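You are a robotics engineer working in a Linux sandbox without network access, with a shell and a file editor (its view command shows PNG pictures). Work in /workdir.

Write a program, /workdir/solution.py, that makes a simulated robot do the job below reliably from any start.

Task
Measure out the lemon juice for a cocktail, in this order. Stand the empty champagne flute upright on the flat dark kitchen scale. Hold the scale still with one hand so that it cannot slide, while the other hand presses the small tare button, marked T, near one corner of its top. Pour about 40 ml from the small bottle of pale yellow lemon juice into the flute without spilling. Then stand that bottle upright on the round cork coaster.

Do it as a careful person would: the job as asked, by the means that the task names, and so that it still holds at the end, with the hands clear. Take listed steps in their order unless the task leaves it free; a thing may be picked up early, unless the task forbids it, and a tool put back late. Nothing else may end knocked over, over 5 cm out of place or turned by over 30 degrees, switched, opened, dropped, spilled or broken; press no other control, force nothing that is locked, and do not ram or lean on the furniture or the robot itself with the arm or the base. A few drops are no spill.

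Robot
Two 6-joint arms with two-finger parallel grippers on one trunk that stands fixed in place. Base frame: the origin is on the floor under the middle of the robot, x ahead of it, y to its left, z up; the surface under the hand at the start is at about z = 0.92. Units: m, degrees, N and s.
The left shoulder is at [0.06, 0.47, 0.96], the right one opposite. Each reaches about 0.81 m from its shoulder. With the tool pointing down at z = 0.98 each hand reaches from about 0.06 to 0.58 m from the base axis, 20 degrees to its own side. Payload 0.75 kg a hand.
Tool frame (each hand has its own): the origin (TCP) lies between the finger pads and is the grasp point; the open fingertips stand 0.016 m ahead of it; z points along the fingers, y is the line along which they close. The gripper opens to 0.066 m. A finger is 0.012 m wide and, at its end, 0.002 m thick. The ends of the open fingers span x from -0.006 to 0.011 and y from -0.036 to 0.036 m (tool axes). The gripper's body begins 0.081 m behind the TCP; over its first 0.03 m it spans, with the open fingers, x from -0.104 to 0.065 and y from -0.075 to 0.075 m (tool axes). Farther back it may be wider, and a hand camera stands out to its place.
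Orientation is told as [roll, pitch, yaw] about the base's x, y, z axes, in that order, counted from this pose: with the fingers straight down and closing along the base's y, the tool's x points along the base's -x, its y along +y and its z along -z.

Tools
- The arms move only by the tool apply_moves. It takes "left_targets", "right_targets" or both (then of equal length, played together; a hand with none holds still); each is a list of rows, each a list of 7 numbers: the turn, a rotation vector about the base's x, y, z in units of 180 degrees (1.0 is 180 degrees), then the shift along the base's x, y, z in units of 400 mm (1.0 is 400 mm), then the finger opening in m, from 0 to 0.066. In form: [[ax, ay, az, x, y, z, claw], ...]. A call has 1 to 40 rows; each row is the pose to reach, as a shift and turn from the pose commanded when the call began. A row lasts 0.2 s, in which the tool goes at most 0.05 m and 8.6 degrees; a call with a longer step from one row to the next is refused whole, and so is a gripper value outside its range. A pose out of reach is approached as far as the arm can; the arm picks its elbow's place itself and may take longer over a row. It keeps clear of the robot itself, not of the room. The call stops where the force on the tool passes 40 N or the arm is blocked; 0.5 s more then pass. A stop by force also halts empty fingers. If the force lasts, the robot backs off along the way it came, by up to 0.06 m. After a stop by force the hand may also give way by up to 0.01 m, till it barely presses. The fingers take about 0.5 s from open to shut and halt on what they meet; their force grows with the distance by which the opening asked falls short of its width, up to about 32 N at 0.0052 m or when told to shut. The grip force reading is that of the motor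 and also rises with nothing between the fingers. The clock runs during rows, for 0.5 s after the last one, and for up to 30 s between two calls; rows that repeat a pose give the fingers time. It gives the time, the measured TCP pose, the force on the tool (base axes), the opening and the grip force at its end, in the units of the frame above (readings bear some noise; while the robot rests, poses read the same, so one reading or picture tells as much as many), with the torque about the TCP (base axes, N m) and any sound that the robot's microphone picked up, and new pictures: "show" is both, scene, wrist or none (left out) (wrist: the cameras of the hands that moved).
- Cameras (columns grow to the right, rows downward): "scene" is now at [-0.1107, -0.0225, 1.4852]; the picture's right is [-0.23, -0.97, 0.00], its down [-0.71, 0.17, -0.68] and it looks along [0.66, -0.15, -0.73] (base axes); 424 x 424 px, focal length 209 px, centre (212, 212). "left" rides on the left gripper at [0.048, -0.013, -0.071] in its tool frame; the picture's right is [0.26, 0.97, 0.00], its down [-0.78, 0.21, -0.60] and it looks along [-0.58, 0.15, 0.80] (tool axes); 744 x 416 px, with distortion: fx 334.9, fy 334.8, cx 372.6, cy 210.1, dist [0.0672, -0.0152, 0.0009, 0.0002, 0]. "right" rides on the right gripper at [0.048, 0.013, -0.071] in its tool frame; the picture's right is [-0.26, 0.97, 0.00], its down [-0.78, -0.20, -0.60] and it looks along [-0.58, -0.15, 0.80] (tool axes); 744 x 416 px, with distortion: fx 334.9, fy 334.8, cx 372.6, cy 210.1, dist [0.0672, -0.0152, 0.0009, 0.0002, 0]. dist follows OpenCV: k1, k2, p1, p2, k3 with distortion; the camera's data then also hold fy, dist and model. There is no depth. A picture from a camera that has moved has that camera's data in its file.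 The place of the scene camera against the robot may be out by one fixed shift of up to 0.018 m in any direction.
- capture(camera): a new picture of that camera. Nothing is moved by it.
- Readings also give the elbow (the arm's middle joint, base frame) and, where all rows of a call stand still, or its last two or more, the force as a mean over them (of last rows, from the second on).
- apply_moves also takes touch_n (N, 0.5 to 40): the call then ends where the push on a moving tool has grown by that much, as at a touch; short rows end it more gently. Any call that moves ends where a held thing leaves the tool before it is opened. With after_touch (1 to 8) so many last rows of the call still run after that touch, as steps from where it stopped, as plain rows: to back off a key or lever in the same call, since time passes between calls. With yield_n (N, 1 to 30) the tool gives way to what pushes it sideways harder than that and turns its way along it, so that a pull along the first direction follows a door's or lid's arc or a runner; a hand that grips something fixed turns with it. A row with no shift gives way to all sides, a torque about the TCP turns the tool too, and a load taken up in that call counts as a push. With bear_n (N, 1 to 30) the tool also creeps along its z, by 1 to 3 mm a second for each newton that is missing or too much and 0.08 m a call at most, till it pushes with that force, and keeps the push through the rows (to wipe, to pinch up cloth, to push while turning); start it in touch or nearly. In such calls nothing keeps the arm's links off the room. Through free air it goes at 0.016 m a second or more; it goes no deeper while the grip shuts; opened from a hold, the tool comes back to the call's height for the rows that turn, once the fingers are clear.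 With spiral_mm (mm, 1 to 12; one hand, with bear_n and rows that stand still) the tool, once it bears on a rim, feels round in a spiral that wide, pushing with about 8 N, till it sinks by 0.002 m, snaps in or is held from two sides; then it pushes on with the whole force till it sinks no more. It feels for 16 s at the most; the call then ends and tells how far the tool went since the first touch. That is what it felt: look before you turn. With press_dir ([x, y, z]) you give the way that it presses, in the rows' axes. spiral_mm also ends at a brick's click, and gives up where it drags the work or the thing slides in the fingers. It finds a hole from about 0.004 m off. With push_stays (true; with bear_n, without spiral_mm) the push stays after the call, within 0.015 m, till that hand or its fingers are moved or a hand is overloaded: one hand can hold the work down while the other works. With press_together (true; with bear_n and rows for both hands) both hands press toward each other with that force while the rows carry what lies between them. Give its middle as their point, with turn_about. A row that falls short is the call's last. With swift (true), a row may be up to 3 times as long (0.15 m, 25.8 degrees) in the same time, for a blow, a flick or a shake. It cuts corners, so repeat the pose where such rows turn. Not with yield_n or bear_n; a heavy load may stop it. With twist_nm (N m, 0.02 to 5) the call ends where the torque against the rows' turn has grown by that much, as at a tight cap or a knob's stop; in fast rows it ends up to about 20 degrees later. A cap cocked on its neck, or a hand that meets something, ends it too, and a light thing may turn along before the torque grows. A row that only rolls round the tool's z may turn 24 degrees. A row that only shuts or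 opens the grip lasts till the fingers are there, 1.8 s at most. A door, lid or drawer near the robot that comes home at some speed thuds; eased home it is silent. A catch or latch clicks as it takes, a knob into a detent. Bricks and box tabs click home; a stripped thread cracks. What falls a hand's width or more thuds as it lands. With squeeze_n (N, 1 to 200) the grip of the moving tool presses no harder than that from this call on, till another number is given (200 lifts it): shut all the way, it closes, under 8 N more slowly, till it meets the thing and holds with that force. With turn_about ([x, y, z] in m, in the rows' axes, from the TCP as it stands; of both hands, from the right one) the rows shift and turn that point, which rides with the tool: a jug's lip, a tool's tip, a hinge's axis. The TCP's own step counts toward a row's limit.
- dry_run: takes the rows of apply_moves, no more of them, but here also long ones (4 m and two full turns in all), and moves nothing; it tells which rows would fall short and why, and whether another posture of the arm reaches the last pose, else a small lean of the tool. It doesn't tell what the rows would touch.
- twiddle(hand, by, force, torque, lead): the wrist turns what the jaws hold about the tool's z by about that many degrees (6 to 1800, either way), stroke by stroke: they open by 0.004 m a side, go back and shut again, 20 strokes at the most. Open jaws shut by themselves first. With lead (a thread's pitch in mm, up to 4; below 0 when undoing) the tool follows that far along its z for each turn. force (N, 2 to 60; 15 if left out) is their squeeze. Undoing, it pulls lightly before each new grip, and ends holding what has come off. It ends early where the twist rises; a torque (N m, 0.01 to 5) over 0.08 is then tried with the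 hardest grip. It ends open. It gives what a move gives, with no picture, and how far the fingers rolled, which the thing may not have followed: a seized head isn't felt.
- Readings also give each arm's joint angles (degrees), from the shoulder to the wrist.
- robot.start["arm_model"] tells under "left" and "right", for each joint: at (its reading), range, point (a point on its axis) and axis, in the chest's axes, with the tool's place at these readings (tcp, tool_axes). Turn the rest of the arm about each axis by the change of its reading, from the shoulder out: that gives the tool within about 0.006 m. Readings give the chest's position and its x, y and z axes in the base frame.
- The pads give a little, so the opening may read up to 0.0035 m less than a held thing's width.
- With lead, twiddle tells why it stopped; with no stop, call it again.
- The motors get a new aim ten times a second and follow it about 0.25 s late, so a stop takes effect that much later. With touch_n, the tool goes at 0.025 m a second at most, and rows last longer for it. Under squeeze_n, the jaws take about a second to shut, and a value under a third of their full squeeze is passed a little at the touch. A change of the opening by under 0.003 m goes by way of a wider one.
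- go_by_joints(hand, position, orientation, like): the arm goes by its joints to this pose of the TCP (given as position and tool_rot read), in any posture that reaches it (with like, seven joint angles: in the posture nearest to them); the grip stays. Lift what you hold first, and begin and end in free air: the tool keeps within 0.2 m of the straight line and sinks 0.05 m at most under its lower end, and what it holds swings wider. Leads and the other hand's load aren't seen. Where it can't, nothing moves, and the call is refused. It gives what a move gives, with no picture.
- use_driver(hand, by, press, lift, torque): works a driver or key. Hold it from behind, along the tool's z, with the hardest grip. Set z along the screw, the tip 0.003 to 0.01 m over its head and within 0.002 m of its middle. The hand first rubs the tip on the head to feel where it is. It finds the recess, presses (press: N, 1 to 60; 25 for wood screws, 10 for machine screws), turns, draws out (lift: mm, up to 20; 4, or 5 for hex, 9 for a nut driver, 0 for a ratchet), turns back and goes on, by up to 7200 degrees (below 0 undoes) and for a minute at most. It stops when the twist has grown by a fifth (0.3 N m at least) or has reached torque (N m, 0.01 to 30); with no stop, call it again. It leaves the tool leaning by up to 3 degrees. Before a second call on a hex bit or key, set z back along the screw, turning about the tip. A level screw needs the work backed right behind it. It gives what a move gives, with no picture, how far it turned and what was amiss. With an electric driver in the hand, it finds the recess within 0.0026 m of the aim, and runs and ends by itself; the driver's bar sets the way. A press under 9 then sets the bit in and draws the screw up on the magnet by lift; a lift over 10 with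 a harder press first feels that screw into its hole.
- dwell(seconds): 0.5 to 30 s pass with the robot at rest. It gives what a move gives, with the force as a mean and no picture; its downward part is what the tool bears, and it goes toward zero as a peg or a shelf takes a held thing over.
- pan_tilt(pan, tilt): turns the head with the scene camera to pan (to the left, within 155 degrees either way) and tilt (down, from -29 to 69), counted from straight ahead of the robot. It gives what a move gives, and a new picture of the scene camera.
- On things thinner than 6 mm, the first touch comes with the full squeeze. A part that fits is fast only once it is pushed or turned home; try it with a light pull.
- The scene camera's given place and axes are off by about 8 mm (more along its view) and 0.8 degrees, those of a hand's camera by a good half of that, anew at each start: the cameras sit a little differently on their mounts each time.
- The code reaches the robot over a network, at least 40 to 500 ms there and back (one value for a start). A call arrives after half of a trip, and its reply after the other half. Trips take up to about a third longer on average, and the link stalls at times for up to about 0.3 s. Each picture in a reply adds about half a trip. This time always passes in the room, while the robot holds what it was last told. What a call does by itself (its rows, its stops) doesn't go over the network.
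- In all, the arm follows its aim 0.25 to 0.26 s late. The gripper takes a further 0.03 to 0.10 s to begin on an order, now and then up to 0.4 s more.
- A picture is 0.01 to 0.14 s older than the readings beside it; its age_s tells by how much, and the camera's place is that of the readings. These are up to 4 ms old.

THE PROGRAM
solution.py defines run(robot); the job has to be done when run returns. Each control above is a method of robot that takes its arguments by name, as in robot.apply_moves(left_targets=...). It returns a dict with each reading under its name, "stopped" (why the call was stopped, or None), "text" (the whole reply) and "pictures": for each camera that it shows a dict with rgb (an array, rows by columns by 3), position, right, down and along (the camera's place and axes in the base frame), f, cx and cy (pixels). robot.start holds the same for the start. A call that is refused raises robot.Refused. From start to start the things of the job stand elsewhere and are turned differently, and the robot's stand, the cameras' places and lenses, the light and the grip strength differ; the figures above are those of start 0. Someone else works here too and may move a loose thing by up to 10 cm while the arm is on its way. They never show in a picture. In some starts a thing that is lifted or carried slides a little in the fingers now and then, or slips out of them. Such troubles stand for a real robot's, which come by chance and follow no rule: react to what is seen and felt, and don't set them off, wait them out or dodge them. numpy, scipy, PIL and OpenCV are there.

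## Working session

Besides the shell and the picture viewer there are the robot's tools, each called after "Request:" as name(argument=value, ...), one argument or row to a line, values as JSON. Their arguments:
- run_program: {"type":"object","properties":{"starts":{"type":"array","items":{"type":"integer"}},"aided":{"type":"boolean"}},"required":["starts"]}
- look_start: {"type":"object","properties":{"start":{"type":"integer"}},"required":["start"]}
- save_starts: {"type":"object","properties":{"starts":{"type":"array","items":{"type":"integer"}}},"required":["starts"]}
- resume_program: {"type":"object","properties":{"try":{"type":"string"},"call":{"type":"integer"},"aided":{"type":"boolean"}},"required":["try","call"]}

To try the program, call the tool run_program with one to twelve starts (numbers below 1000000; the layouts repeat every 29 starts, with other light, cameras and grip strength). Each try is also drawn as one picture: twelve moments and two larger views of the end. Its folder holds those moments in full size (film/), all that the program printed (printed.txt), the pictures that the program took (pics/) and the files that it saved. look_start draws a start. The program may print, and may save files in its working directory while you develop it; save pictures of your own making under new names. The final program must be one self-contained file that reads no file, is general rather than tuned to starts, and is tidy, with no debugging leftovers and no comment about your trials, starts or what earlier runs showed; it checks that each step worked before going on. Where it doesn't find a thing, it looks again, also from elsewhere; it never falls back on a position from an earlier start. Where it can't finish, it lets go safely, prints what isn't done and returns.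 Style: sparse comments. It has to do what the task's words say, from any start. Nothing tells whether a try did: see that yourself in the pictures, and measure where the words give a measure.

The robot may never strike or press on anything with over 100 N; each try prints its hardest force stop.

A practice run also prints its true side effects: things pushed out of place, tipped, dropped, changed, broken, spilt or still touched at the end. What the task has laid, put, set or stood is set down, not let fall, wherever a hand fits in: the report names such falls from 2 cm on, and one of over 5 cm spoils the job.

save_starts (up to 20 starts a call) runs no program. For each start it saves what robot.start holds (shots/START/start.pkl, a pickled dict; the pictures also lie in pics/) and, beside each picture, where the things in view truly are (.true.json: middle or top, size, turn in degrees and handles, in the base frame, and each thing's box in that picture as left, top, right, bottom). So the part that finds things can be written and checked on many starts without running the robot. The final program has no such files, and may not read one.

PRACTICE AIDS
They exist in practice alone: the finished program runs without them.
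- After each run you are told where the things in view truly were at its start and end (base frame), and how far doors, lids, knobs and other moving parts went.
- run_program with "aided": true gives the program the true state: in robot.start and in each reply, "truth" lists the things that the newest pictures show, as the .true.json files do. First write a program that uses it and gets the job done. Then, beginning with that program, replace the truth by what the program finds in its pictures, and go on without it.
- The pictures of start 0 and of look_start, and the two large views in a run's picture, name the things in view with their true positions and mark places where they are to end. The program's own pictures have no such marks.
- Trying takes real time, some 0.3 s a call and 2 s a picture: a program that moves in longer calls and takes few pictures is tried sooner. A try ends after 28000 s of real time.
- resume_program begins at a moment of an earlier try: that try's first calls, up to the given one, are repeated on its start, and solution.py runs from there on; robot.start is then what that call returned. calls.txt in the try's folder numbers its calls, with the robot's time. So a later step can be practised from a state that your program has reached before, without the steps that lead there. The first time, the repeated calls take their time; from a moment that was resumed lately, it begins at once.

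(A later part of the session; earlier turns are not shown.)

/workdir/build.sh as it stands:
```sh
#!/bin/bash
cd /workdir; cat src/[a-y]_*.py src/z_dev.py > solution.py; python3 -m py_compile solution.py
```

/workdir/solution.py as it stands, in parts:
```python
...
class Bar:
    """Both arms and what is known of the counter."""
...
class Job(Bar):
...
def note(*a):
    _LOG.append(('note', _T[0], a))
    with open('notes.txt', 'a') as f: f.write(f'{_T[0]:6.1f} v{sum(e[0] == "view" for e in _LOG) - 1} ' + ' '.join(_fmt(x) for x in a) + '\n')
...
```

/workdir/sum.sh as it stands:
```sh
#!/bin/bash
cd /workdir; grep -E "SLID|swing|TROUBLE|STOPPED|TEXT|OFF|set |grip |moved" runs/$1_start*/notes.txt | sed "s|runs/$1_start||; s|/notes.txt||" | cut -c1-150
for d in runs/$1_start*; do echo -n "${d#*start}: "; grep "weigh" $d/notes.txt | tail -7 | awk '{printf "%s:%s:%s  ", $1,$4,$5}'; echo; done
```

```bash
cd /workdir; ./sum.sh 016 | grep -vE "grip 0.0[45]|set .*0.938" | cut -c1-150; cat t41.py; ls runs/016_start186 runs/016_start186/film; head -c 600 runs/016_start186/calls.txt
```

```text
179: 132.2 v28 SLID 0.0067 0.0497
179: 134.8 v32 swing 0. 0.004 -0.002 0.214 0.214
179: 229.4 v42 grip 0.02 [-0.0034 0. 0.1061]
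179: 279.1 v73 swing 0. -0.002 0.002 0.2436 0.2436
179: 300.8 v75 set [0.5842 -0.2697 0.9272] 0.926 0.0199
182: 132.7 v28 SLID 0.0192 0.0479
182: 144.4 v32 swing -2.0 0.008 -0.01 0.1974 0.1974
182: 240.2 v42 grip 0.0197 [-0.0009 -0.0035 0.1034]
182: 299.9 v74 swing -2.0 -0.004 0. 0.3873 0.3873
182: 331.4 v76 set [0.7313 -0.181 0.9276] 0.926 0.0196
186:  49.7 v9 OFF right [57.1 28.5 34.7 -3.5 99.1 30.2] [0.4308 -1.5 3.1 -0.3885 -1.9 0.9051]
186: 177.7 v30 swing 0. 0.002 -0.002 0.3546 0.3546
186: 293.0 v40 grip 0.0198 [-0.0038 -0.0007 0.1034]
186: 369.1 v67 swing 0. 0. 0. 0.293 0.293
186: 393.6 v69 set [0.6625 -0.2095 0.9248] 0.926 0.0197
187: 139.7 v30 swing 2.0 0.002 0. 0.318 0.318
187: 229.5 v40 grip 0.018 [-0.0034 -0.0017 0.1043]
187: 281.8 v70 swing 0. -0.002 -0.004 0.3984 0.3984
187: 311.1 v72 set [0.6637 -0.2626 0.9266] 0.926 0.0179
189: 145.3 v30 swing 0. 0.002 0. 0.3365 0.3365
189: 240.5 v40 grip 0.0195 [-0.0036 0.0004 0.104]
189: 300.3 v70 swing 2.0 -0.006 0.004 0.2378 0.2378
189: 321.0 v72 set [0.5717 -0.228 0.9258] 0.926 0.0195
193: 156.1 v30 swing 2.0 -0.002 0.002 0.249 0.249
193: 250.7 v40 grip 0.0201 [-0.0025 -0.0025 0.1066]
193: 315.5 v68 swing -2.0 -0.002 -0.004 0.4524 0.4524
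193: 350.5 v70 set [0.6592 -0.3603 0.9269] 0.926 0.0198
179: 263.5:28:83.6  264.7:29:83.6  265.6:30:84.3  266.6:30:85.3  267.5:33:85.9  268.9:38:86.1  273.4:40:72.2  
182: 283.6:33:83.6  284.6:34:84.0  285.9:35:84.1  286.9:36:85.1  288.3:38:85.1  289.5:40:85.1  294.2:41:70.7  
186: 345.4:32:83.4  347.4:34:83.6  349.6:35:83.7  352.3:37:84.0  354.2:37:84.4  356.2:39:85.5  362.2:42:72.3  
187: 265.7:28:83.5  267.1:31:83.5  268.3:32:83.6  269.4:33:84.2  270.4:35:84.5  271.6:38:84.5  276.4:39:71.3  
189: 281.7:33:83.4  283.6:35:83.4  285.1:36:83.4  286.4:36:84.0  287.7:37:84.5  289.1:40:85.2  294.5:43:71.2  
193: 296.2:28:82.1  298.0:30:83.6  299.8:34:83.9  301.5:36:83.8  303.2:38:83.7  304.9:39:83.6  309.9:39:70.0  
from dv import *
ims=[];lab=[]
for r in sys.argv[1:]:
    L=log(r); foot=None; c=[]
    for k,t,x in L:
        if k=='view' and x['cam']=='left': last=x
        if k=='note' and x[0]=='set' and foot is None: foot=np.r_[x[1][:2],SCALE_TOP]
        if k=='note' and x[0]=='weigh' and x[1]: c.append((x[1],last))
    g,x=c[-1]; v=mk(x); p=v.project(foot+.06*UP); s=334/np.linalg.norm(foot+.06*UP-v.place)*.105
    im=cv2.getRectSubPix(v.rgb,(int(1.6*s),int(2*s)),tuple(p.astype(float)))[::-1,::-1]; im=cv2.resize(im,(336,420),interpolation=cv2.INTER_CUBIC)
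    ims.append(255*(im/255.)**.7); lab.append(f'{r} {g}g')
show(ims,cols=4,sc=1,labels=lab)
runs/016_start186:
calls.txt
film
film.png
log.pkl
notes.txt
pics
printed.txt
solution.py

runs/016_start186/film:
00_0s.png
01_22s.png
02_43s.png
03_89s.png
04_114s.png
05_143s.png
06_173s.png
07_220s.png
08_261s.png
09_330s.png
10_375s.png
11_417s.png
1 1.4 s pan_tilt
2 8.2 s apply_moves
3 8.8 s capture
4 12.2 s apply_moves
5 12.6 s capture
6 15.8 s apply_moves
7 16.2 s capture
8 20.7 s apply_moves
9 21.2 s capture
10 23.8 s apply_moves
11 24.3 s capture
12 27.2 s apply_moves
13 27.7 s capture
14 30.8 s apply_moves
15 31.3 s capture
16 35.4 s apply_moves
17 42.3 s apply_moves
18 42.7 s capture
19 46.5 s apply_moves
20 47.0 s capture
21 49.7 s apply_moves
22 50.2 s capture
23 53.2 s apply_moves
24 53.7 s capture
25 57.2 s apply_moves
26 57.6 s capture
27 60.5 s apply_moves
28 61.1 s capture
29 63.6 s apply_moves
30 64.1 s capture
31 68.5 s a
```

```bash
cd /workdir; timeout 200 python3 t41.py runs/015_start* runs/016_start*
```

```text
(no output)
```

View /workdir/v/a.png

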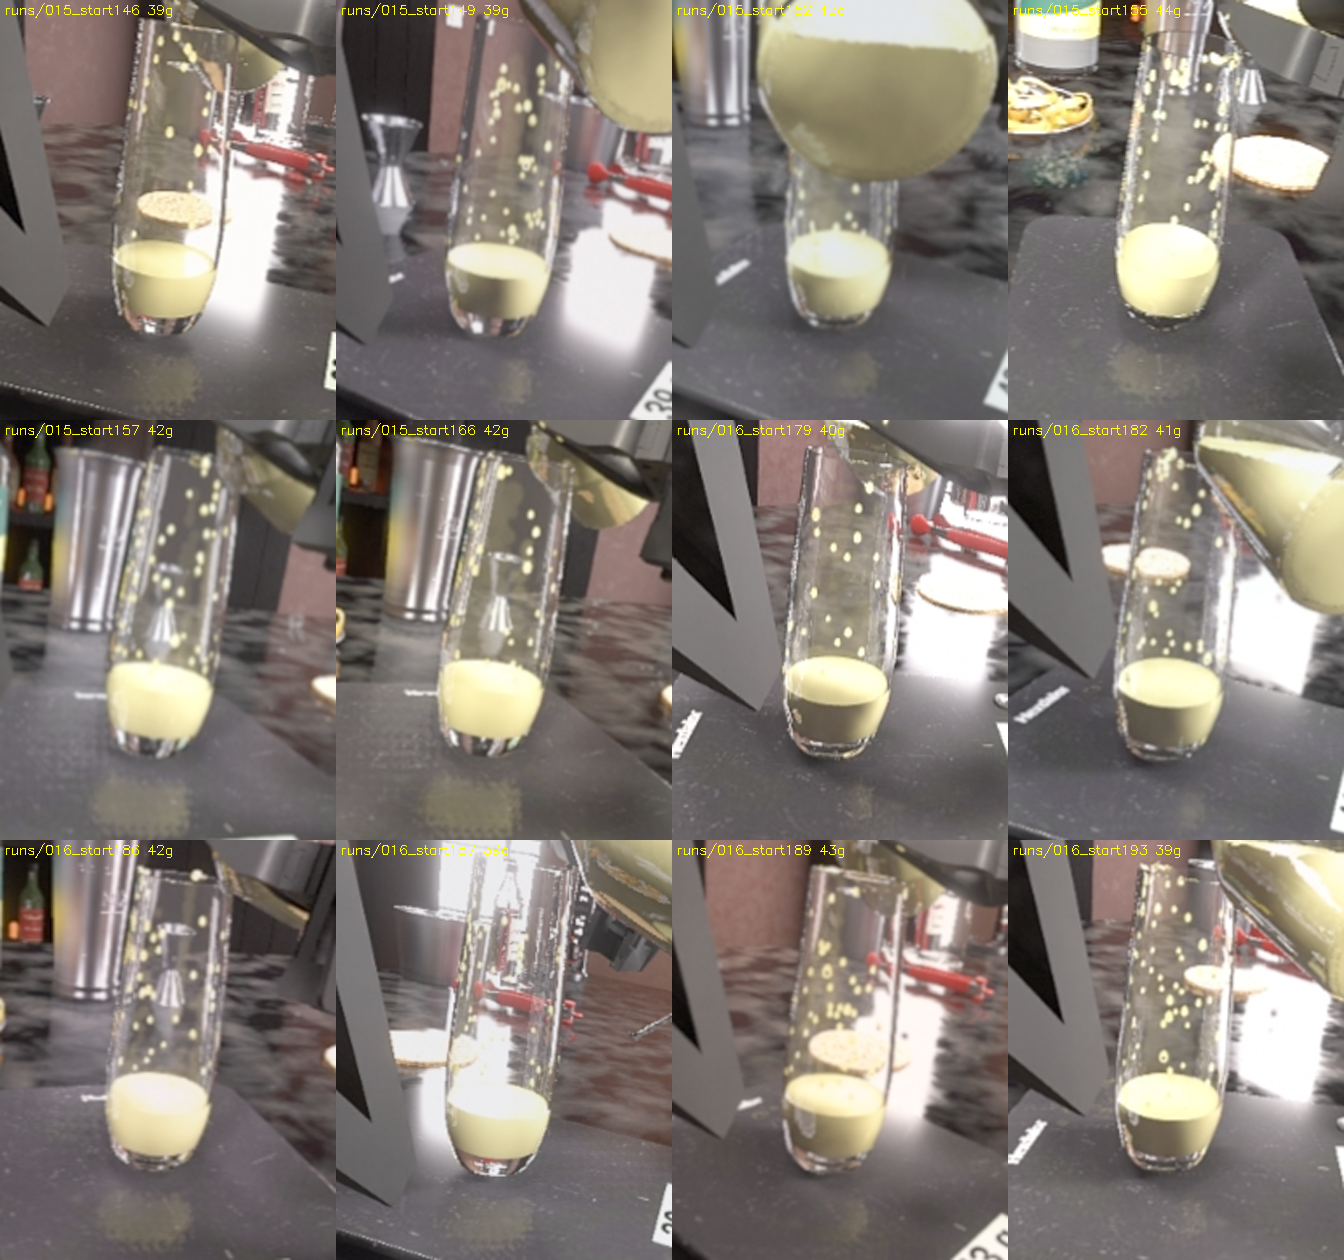

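```bash
cd /workdir; cat > src/zz_stop.py <<'E'


_STOPS = {(9.9, 47.3): [('survey', 3), ('survey', 14)], (0.9, 39.0): [('carry', 3)], (-1.7, 39.8): [('tip_to', 1)],
          (9.1, 36.8): [('tip_to', 10)], (-4.5, 45.8): [('stand_bottle', 3), ('grasp', 3)], (-1.7, 47.0): [('press', 3), ('back_off', 1)]}
_depth, _count = {}, {}
def _watch(name):
    f = Job.__dict__.get(name) or Bar.__dict__[name]; static = isinstance(f, staticmethod); h = f.__func__ if static else f
    def g(*a, **k):
        _depth[name] = _depth.get(name, 0) + 1
        try: return h(*a, **k)
        finally: _depth[name] -= 1
    setattr(Job, name, staticmethod(g) if static else g)
for _n in ('survey', 'carry', 'tip_to', 'stand_bottle', 'grasp', 'press', 'back_off'): _watch(_n)
class _Touchy:
    def __init__(s, r): s._r = r; s.todo = list(_STOPS.get(tuple(r.start['head pan, tilt']), []))
    def __getattr__(s, n): return getattr(s._r, n)
    def apply_moves(s, **k):
        for n, d in _depth.items():
            if d: _count[n] = _count.get(n, 0) + 1
        due = [e for e in s.todo if _depth.get(e[0]) and _count[e[0]] >= e[1]]
        if due: k['touch_n'] = 0.5
        out = s._r.apply_moves(**k)
        if due:
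            note('FAULT', due[0][0], str(out['stopped']), out['text'][:150].replace('\n', ' '))
            if out['stopped']: s.todo.remove(due[0])
        return out
_run1 = run
def run(robot): _run1(_Touchy(robot))
E
./build.sh; cat src/zz_stop.py >> solution.py; python3 -m py_compile solution.py
```

```text
(no output)
```

Request:
run_program(
  starts=[20,21,23,25,27,28],
  aided=true,
)

```text
start 20: the program ran to its end; ended at 421 s after 235 calls; force stops 0; side effects: none; picture: runs/017_start20/film.png
truly, at the start (base frame, m): champagne flute middle [0.568, 0.223, 0.991], turned 31.0 degrees; kitchen scale pan top [0.404, 0.057, 0.938], turned -96.0 degrees; kitchen scale middle [0.386, 0.059, 0.929], turned -96.0 degrees; lemon juice bottle middle [0.324, -0.136, 0.979], turned -136.0 degrees; coaster middle [0.612, -0.085, 0.923], turned -69.0 degrees; gin stopper middle [0.565, 0.495, 0.932], turned -90.0 degrees; bar spoon middle [0.545, -0.61, 0.924], turned -88.0 degrees; dial middle [0.585, 0.65, 0.968], turned to 0.0 degrees (shut 0.0, open 355.0); kitchen timer middle [0.585, 0.65, 0.937], turned -90.0 degrees
truly, at the end (base frame, m): champagne flute middle [0.405, 0.058, 1.009], turned -3.0 degrees; kitchen scale pan top [0.404, 0.058, 0.938], turned -96.0 degrees; kitchen scale middle [0.386, 0.059, 0.929], turned -96.0 degrees; kitchen scale tare button middle [0.295, 0.013, 0.939], slid to -0.0 (shut 0.0, open 0.002); lemon juice bottle middle [0.617, -0.085, 0.985], turned -140.0 degrees; coaster middle [0.612, -0.085, 0.923], turned -69.0 degrees; gin stopper middle [0.565, 0.495, 0.932], turned -90.0 degrees; bar spoon middle [0.545, -0.61, 0.924], turned -88.0 degrees; dial middle [0.585, 0.65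, 0.968], turned to 0.0 degrees (shut 0.0, open 355.0); kitchen timer middle [0.585, 0.65, 0.937], turned -90.0 degrees
truly, parts that move: dial turns from 0 (shut) to 355 (open) degrees: 0 at the start, 0 to 0 on the way, 0 at the end; kitchen scale tare button slides from 0 (shut) to 2 (open) mm: -0 at the start, -0 to 2 on the way, -0 at the end
Setback: the left arm had to stop: stopped in row 1 (left hand): the force on the tool changed by as much as was asked; the commanded pose now lies on the row's line, as far along as the tool got.
Setback: the right arm had to stop: stopped in row 1 (right hand): the force on the tool changed by as much as was asked; the commanded pose now lies on the row's line, as far along as the tool got.
Done: the scale shows 41 g of juice.
real s 760 robot s 421 views 98 MB 395

start 21: the program ran to its end; ended at 454 s after 249 calls; force stops 0; side effects: none; picture: runs/017_start21/film.png
truly, at the start (base frame, m): champagne flute middle [0.542, 0.343, 0.991], turned -173.0 degrees; kitchen scale pan top [0.456, 0.07, 0.938], turned -92.0 degrees; kitchen scale middle [0.438, 0.071, 0.929], turned -92.0 degrees; lemon juice bottle middle [0.394, -0.272, 0.979], turned -69.0 degrees; coaster middle [0.532, -0.18, 0.923], turned 76.0 degrees; gin stopper middle [0.565, 0.495, 0.932], turned -90.0 degrees; bar spoon middle [0.545, -0.61, 0.924], turned -88.0 degrees; dial middle [0.585, 0.65, 0.968], turned to 0.0 degrees (shut 0.0, open 355.0); kitchen timer middle [0.585, 0.65, 0.937], turned -90.0 degrees
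truly, at the end (base frame, m): champagne flute middle [0.458, 0.07, 1.009], turned 133.0 degrees; kitchen scale pan top [0.456, 0.071, 0.938], turned -92.0 degrees; kitchen scale middle [0.438, 0.071, 0.929], turned -92.0 degrees; kitchen scale tare button middle [0.35, 0.019, 0.939], slid to -0.0 (shut 0.0, open 0.002); lemon juice bottle middle [0.535, -0.179, 0.985], turned -89.0 degrees; coaster middle [0.532, -0.18, 0.923], turned 76.0 degrees; gin stopper middle [0.565, 0.495, 0.932], turned -90.0 degrees; bar spoon middle [0.545, -0.61, 0.924], turned -88.0 degrees; dial middle [0.585, 0.65, 0.968], turned to 0.0 degrees (shut 0.0, open 355.0); kitchen timer middle [0.585, 0.65, 0.937], turned -90.0 degrees
truly, parts that move: dial turns from 0 (shut) to 355 (open) degrees: 0 at the start, 0 to 0 on the way, 0 at the end; kitchen scale tare button slides from 0 (shut) to 2 (open) mm: -0 at the start, -0 to 2 on the way, -0 at the end
Setback: the left arm had to stop: stopped in row 1 (left hand): the force on the tool changed by as much as was asked; the commanded pose now lies on the row's line, as far along as the tool got.
Done: the scale shows 40 g of juice.
real s 852 robot s 454 views 91 MB 385

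start 23: the program ran to its end; ended at 529 s after 251 calls; force stops 0; side effects: none; picture: runs/017_start23/film.png
truly, at the start (base frame, m): champagne flute middle [0.583, 0.269, 0.991], turned -66.0 degrees; kitchen scale pan top [0.454, 0.066, 0.938], turned -93.0 degrees; kitchen scale middle [0.436, 0.067, 0.929], turned -93.0 degrees; lemon juice bottle middle [0.371, -0.211, 0.979], turned 12.0 degrees; coaster middle [0.645, -0.117, 0.923], turned 131.0 degrees; gin stopper middle [0.615, 0.545, 0.932], turned -90.0 degrees; bar spoon middle [0.595, -0.56, 0.924], turned -88.0 degrees; dial middle [0.635, 0.7, 0.968], turned to 0.0 degrees (shut 0.0, open 355.0)
truly, at the end (base frame, m): champagne flute middle [0.451, 0.069, 1.009], turned -107.0 degrees; kitchen scale pan top [0.454, 0.067, 0.938], turned -93.0 degrees; kitchen scale middle [0.436, 0.067, 0.929], turned -93.0 degrees; lemon juice bottle middle [0.637, -0.13, 0.985], turned -9.0 degrees; coaster middle [0.645, -0.117, 0.923], turned 131.0 degrees; gin stopper middle [0.615, 0.545, 0.932], turned -90.0 degrees; bar spoon middle [0.595, -0.56, 0.924], turned -88.0 degrees; dial middle [0.635, 0.7, 0.968], turned to 0.0 degrees (shut 0.0, open 355.0)
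truly, parts that move: dial turns from 0 (shut) to 355 (open) degrees: 0 at the start, 0 to 0 on the way, 0 at the end; kitchen scale tare button slides from 0 (shut) to 2 (open) mm: -0 at the start, -0 to 2 on the way, -0 at the end
Setback: the right arm had to stop: stopped in row 1 (right hand): the force on the tool changed by as much as was asked; the commanded pose now lies on the row's line, as far along as the tool got.
Done: the scale shows 44 g of juice.
real s 984 robot s 528 views 91 MB 387

start 25: the program ran to its end; ended at 474 s after 260 calls; force stops 0; side effects: none; picture: runs/017_start25/film.png
truly, at the start (base frame, m): champagne flute middle [0.602, 0.374, 0.991], turned -98.0 degrees; kitchen scale pan top [0.459, 0.09, 0.938], turned -83.0 degrees; kitchen scale middle [0.441, 0.088, 0.929], turned -83.0 degrees; lemon juice bottle middle [0.385, -0.146, 0.979], turned -141.0 degrees; coaster middle [0.684, -0.162, 0.923], turned 33.0 degrees; bar spoon middle [0.595, -0.56, 0.924], turned -88.0 degrees; gin stopper middle [0.615, 0.545, 0.932], turned -90.0 degrees; dial middle [0.635, 0.7, 0.968], turned to 0.0 degrees (shut 0.0, open 355.0)
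truly, at the end (base frame, m): champagne flute middle [0.458, 0.091, 1.009], turned -142.0 degrees; kitchen scale pan top [0.459, 0.09, 0.938], turned -83.0 degrees; kitchen scale middle [0.441, 0.088, 0.929], turned -83.0 degrees; kitchen scale tare button middle [0.363, 0.022, 0.939], slid to -0.0 (shut 0.0, open 0.002); lemon juice bottle middle [0.691, -0.154, 0.985], turned -155.0 degrees; coaster middle [0.684, -0.162, 0.923], turned 33.0 degrees; gin stopper middle [0.615, 0.545, 0.932], turned -90.0 degrees; bar spoon middle [0.595, -0.56, 0.924], turned -88.0 degrees; dial middle [0.635, 0.7, 0.968], turned to 0.0 degrees (shut 0.0, open 355.0)
truly, parts that move: dial turns from 0 (shut) to 355 (open) degrees: 0 at the start, 0 to 0 on the way, 0 at the end; kitchen scale tare button slides from 0 (shut) to 2 (open) mm: -0 at the start, -0 to 2 on the way, -0 at the end
Setback: the right arm had to stop: stopped in row 1 (right hand): the force on the tool changed by as much as was asked; the commanded pose now lies on the row's line, as far along as the tool got.
Done: the scale shows 42 g of juice.
real s 955 robot s 474 views 97 MB 387

start 27: the program ran to its end; ended at 474 s after 251 calls; force stops 0; side effects: none; picture: runs/017_start27/film.png
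truly, at the start (base frame, m): champagne flute middle [0.655, 0.216, 0.991], turned -173.0 degrees; kitchen scale pan top [0.479, -0.046, 0.938], turned -112.0 degrees; kitchen scale middle [0.462, -0.039, 0.929], turned -112.0 degrees; lemon juice bottle middle [0.494, -0.253, 0.979], turned 100.0 degrees; coaster middle [0.743, -0.212, 0.923], turned 9.0 degrees; gin stopper middle [0.615, 0.445, 0.932], turned -90.0 degrees; dial middle [0.635, 0.6, 0.968], turned to 0.0 degrees (shut 0.0, open 355.0); kitchen timer middle [0.635, 0.6, 0.937], turned -90.0 degrees; bar spoon middle [0.595, -0.66, 0.924], turned -88.0 degrees
truly, at the end (base frame, m): champagne flute middle [0.48, -0.051, 1.009], turned 168.0 degrees; kitchen scale pan top [0.479, -0.045, 0.938], turned -112.0 degrees; kitchen scale middle [0.462, -0.038, 0.929], turned -112.0 degrees; lemon juice bottle middle [0.748, -0.214, 0.985], turned 85.0 degrees; coaster middle [0.743, -0.213, 0.923], turned 9.0 degrees; gin stopper middle [0.615, 0.445, 0.932], turned -90.0 degrees; dial middle [0.635, 0.6, 0.968], turned to 0.0 degrees (shut 0.0, open 355.0); kitchen timer middle [0.635, 0.6, 0.937], turned -90.0 degrees; bar spoon middle [0.595, -0.66, 0.924], turned -88.0 degrees
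truly, parts that move: dial turns from 0 (shut) to 355 (open) degrees: 0 at the start, 0 to 0 on the way, 0 at the end; kitchen scale tare button slides from 0 (shut) to 2 (open) mm: -0 at the start, -0 to 2 on the way, -0 at the end
Setback: the left arm had to stop: stopped in row 2 (left hand): the force on the tool changed by as much as was asked; the commanded pose now lies on the row's line, as far along as the tool got.
Setback: the right arm had to stop: stopped in row 1 (right hand): the force on the tool changed by as much as was asked; the commanded pose now lies on the row's line, as far along as the tool got.
Done: the scale shows 39 g of juice.
real s 866 robot s 474 views 92 MB 386

start 28: the program ran to its end; ended at 393 s after 211 calls; force stops 0; side effects: none; picture: runs/017_start28/film.png
truly, at the start (base frame, m): champagne flute middle [0.578, 0.214, 0.991], turned 97.0 degrees; kitchen scale pan top [0.415, 0.071, 0.938], turned -81.0 degrees; kitchen scale middle [0.397, 0.068, 0.929], turned -81.0 degrees; lemon juice bottle middle [0.328, -0.236, 0.979], turned -174.0 degrees; coaster middle [0.635, -0.183, 0.923], turned -56.0 degrees; gin stopper middle [0.565, 0.495, 0.932], turned -90.0 degrees; bar spoon middle [0.545, -0.61, 0.924], turned -88.0 degrees; dial middle [0.585, 0.65, 0.968], turned to 0.0 degrees (shut 0.0, open 355.0); kitchen timer middle [0.585, 0.65, 0.937], turned -90.0 degrees
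truly, at the end (base frame, m): champagne flute middle [0.414, 0.07, 1.009], turned 65.0 degrees; kitchen scale pan top [0.415, 0.071, 0.938], turned -81.0 degrees; kitchen scale middle [0.397, 0.068, 0.929], turned -81.0 degrees; kitchen scale tare button middle [0.321, 0.0, 0.939], slid to -0.0 (shut 0.0, open 0.002); lemon juice bottle middle [0.641, -0.18, 0.985], turned -159.0 degrees; coaster middle [0.635, -0.183, 0.923], turned -56.0 degrees; gin stopper middle [0.565, 0.495, 0.932], turned -90.0 degrees; bar spoon middle [0.545, -0.61, 0.924], turned -88.0 degrees; dial middle [0.585, 0.65, 0.968], turned to 0.0 degrees (shut 0.0, open 355.0); kitchen timer middle [0.585, 0.65, 0.937], turned -90.0 degrees
truly, parts that move: dial turns from 0 (shut) to 355 (open) degrees: 0 at the start, 0 to 0 on the way, 0 at the end; kitchen scale tare button slides from 0 (shut) to 2 (open) mm: -0 at the start, -0 to 2 on the way, -0 at the end
Setback: the left arm had to stop: stopped in row 2 (left hand): the force on the tool changed by as much as was asked; the commanded pose now lies on the row's line, as far along as the tool got.
Setback: the right arm had to stop: stopped in row 1 (right hand): the force on the tool changed by as much as was asked; the commanded pose now lies on the row's line, as far along as the tool got.
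Done: the scale shows 40 g of juice.
real s 742 robot s 393 views 82 MB 386
```

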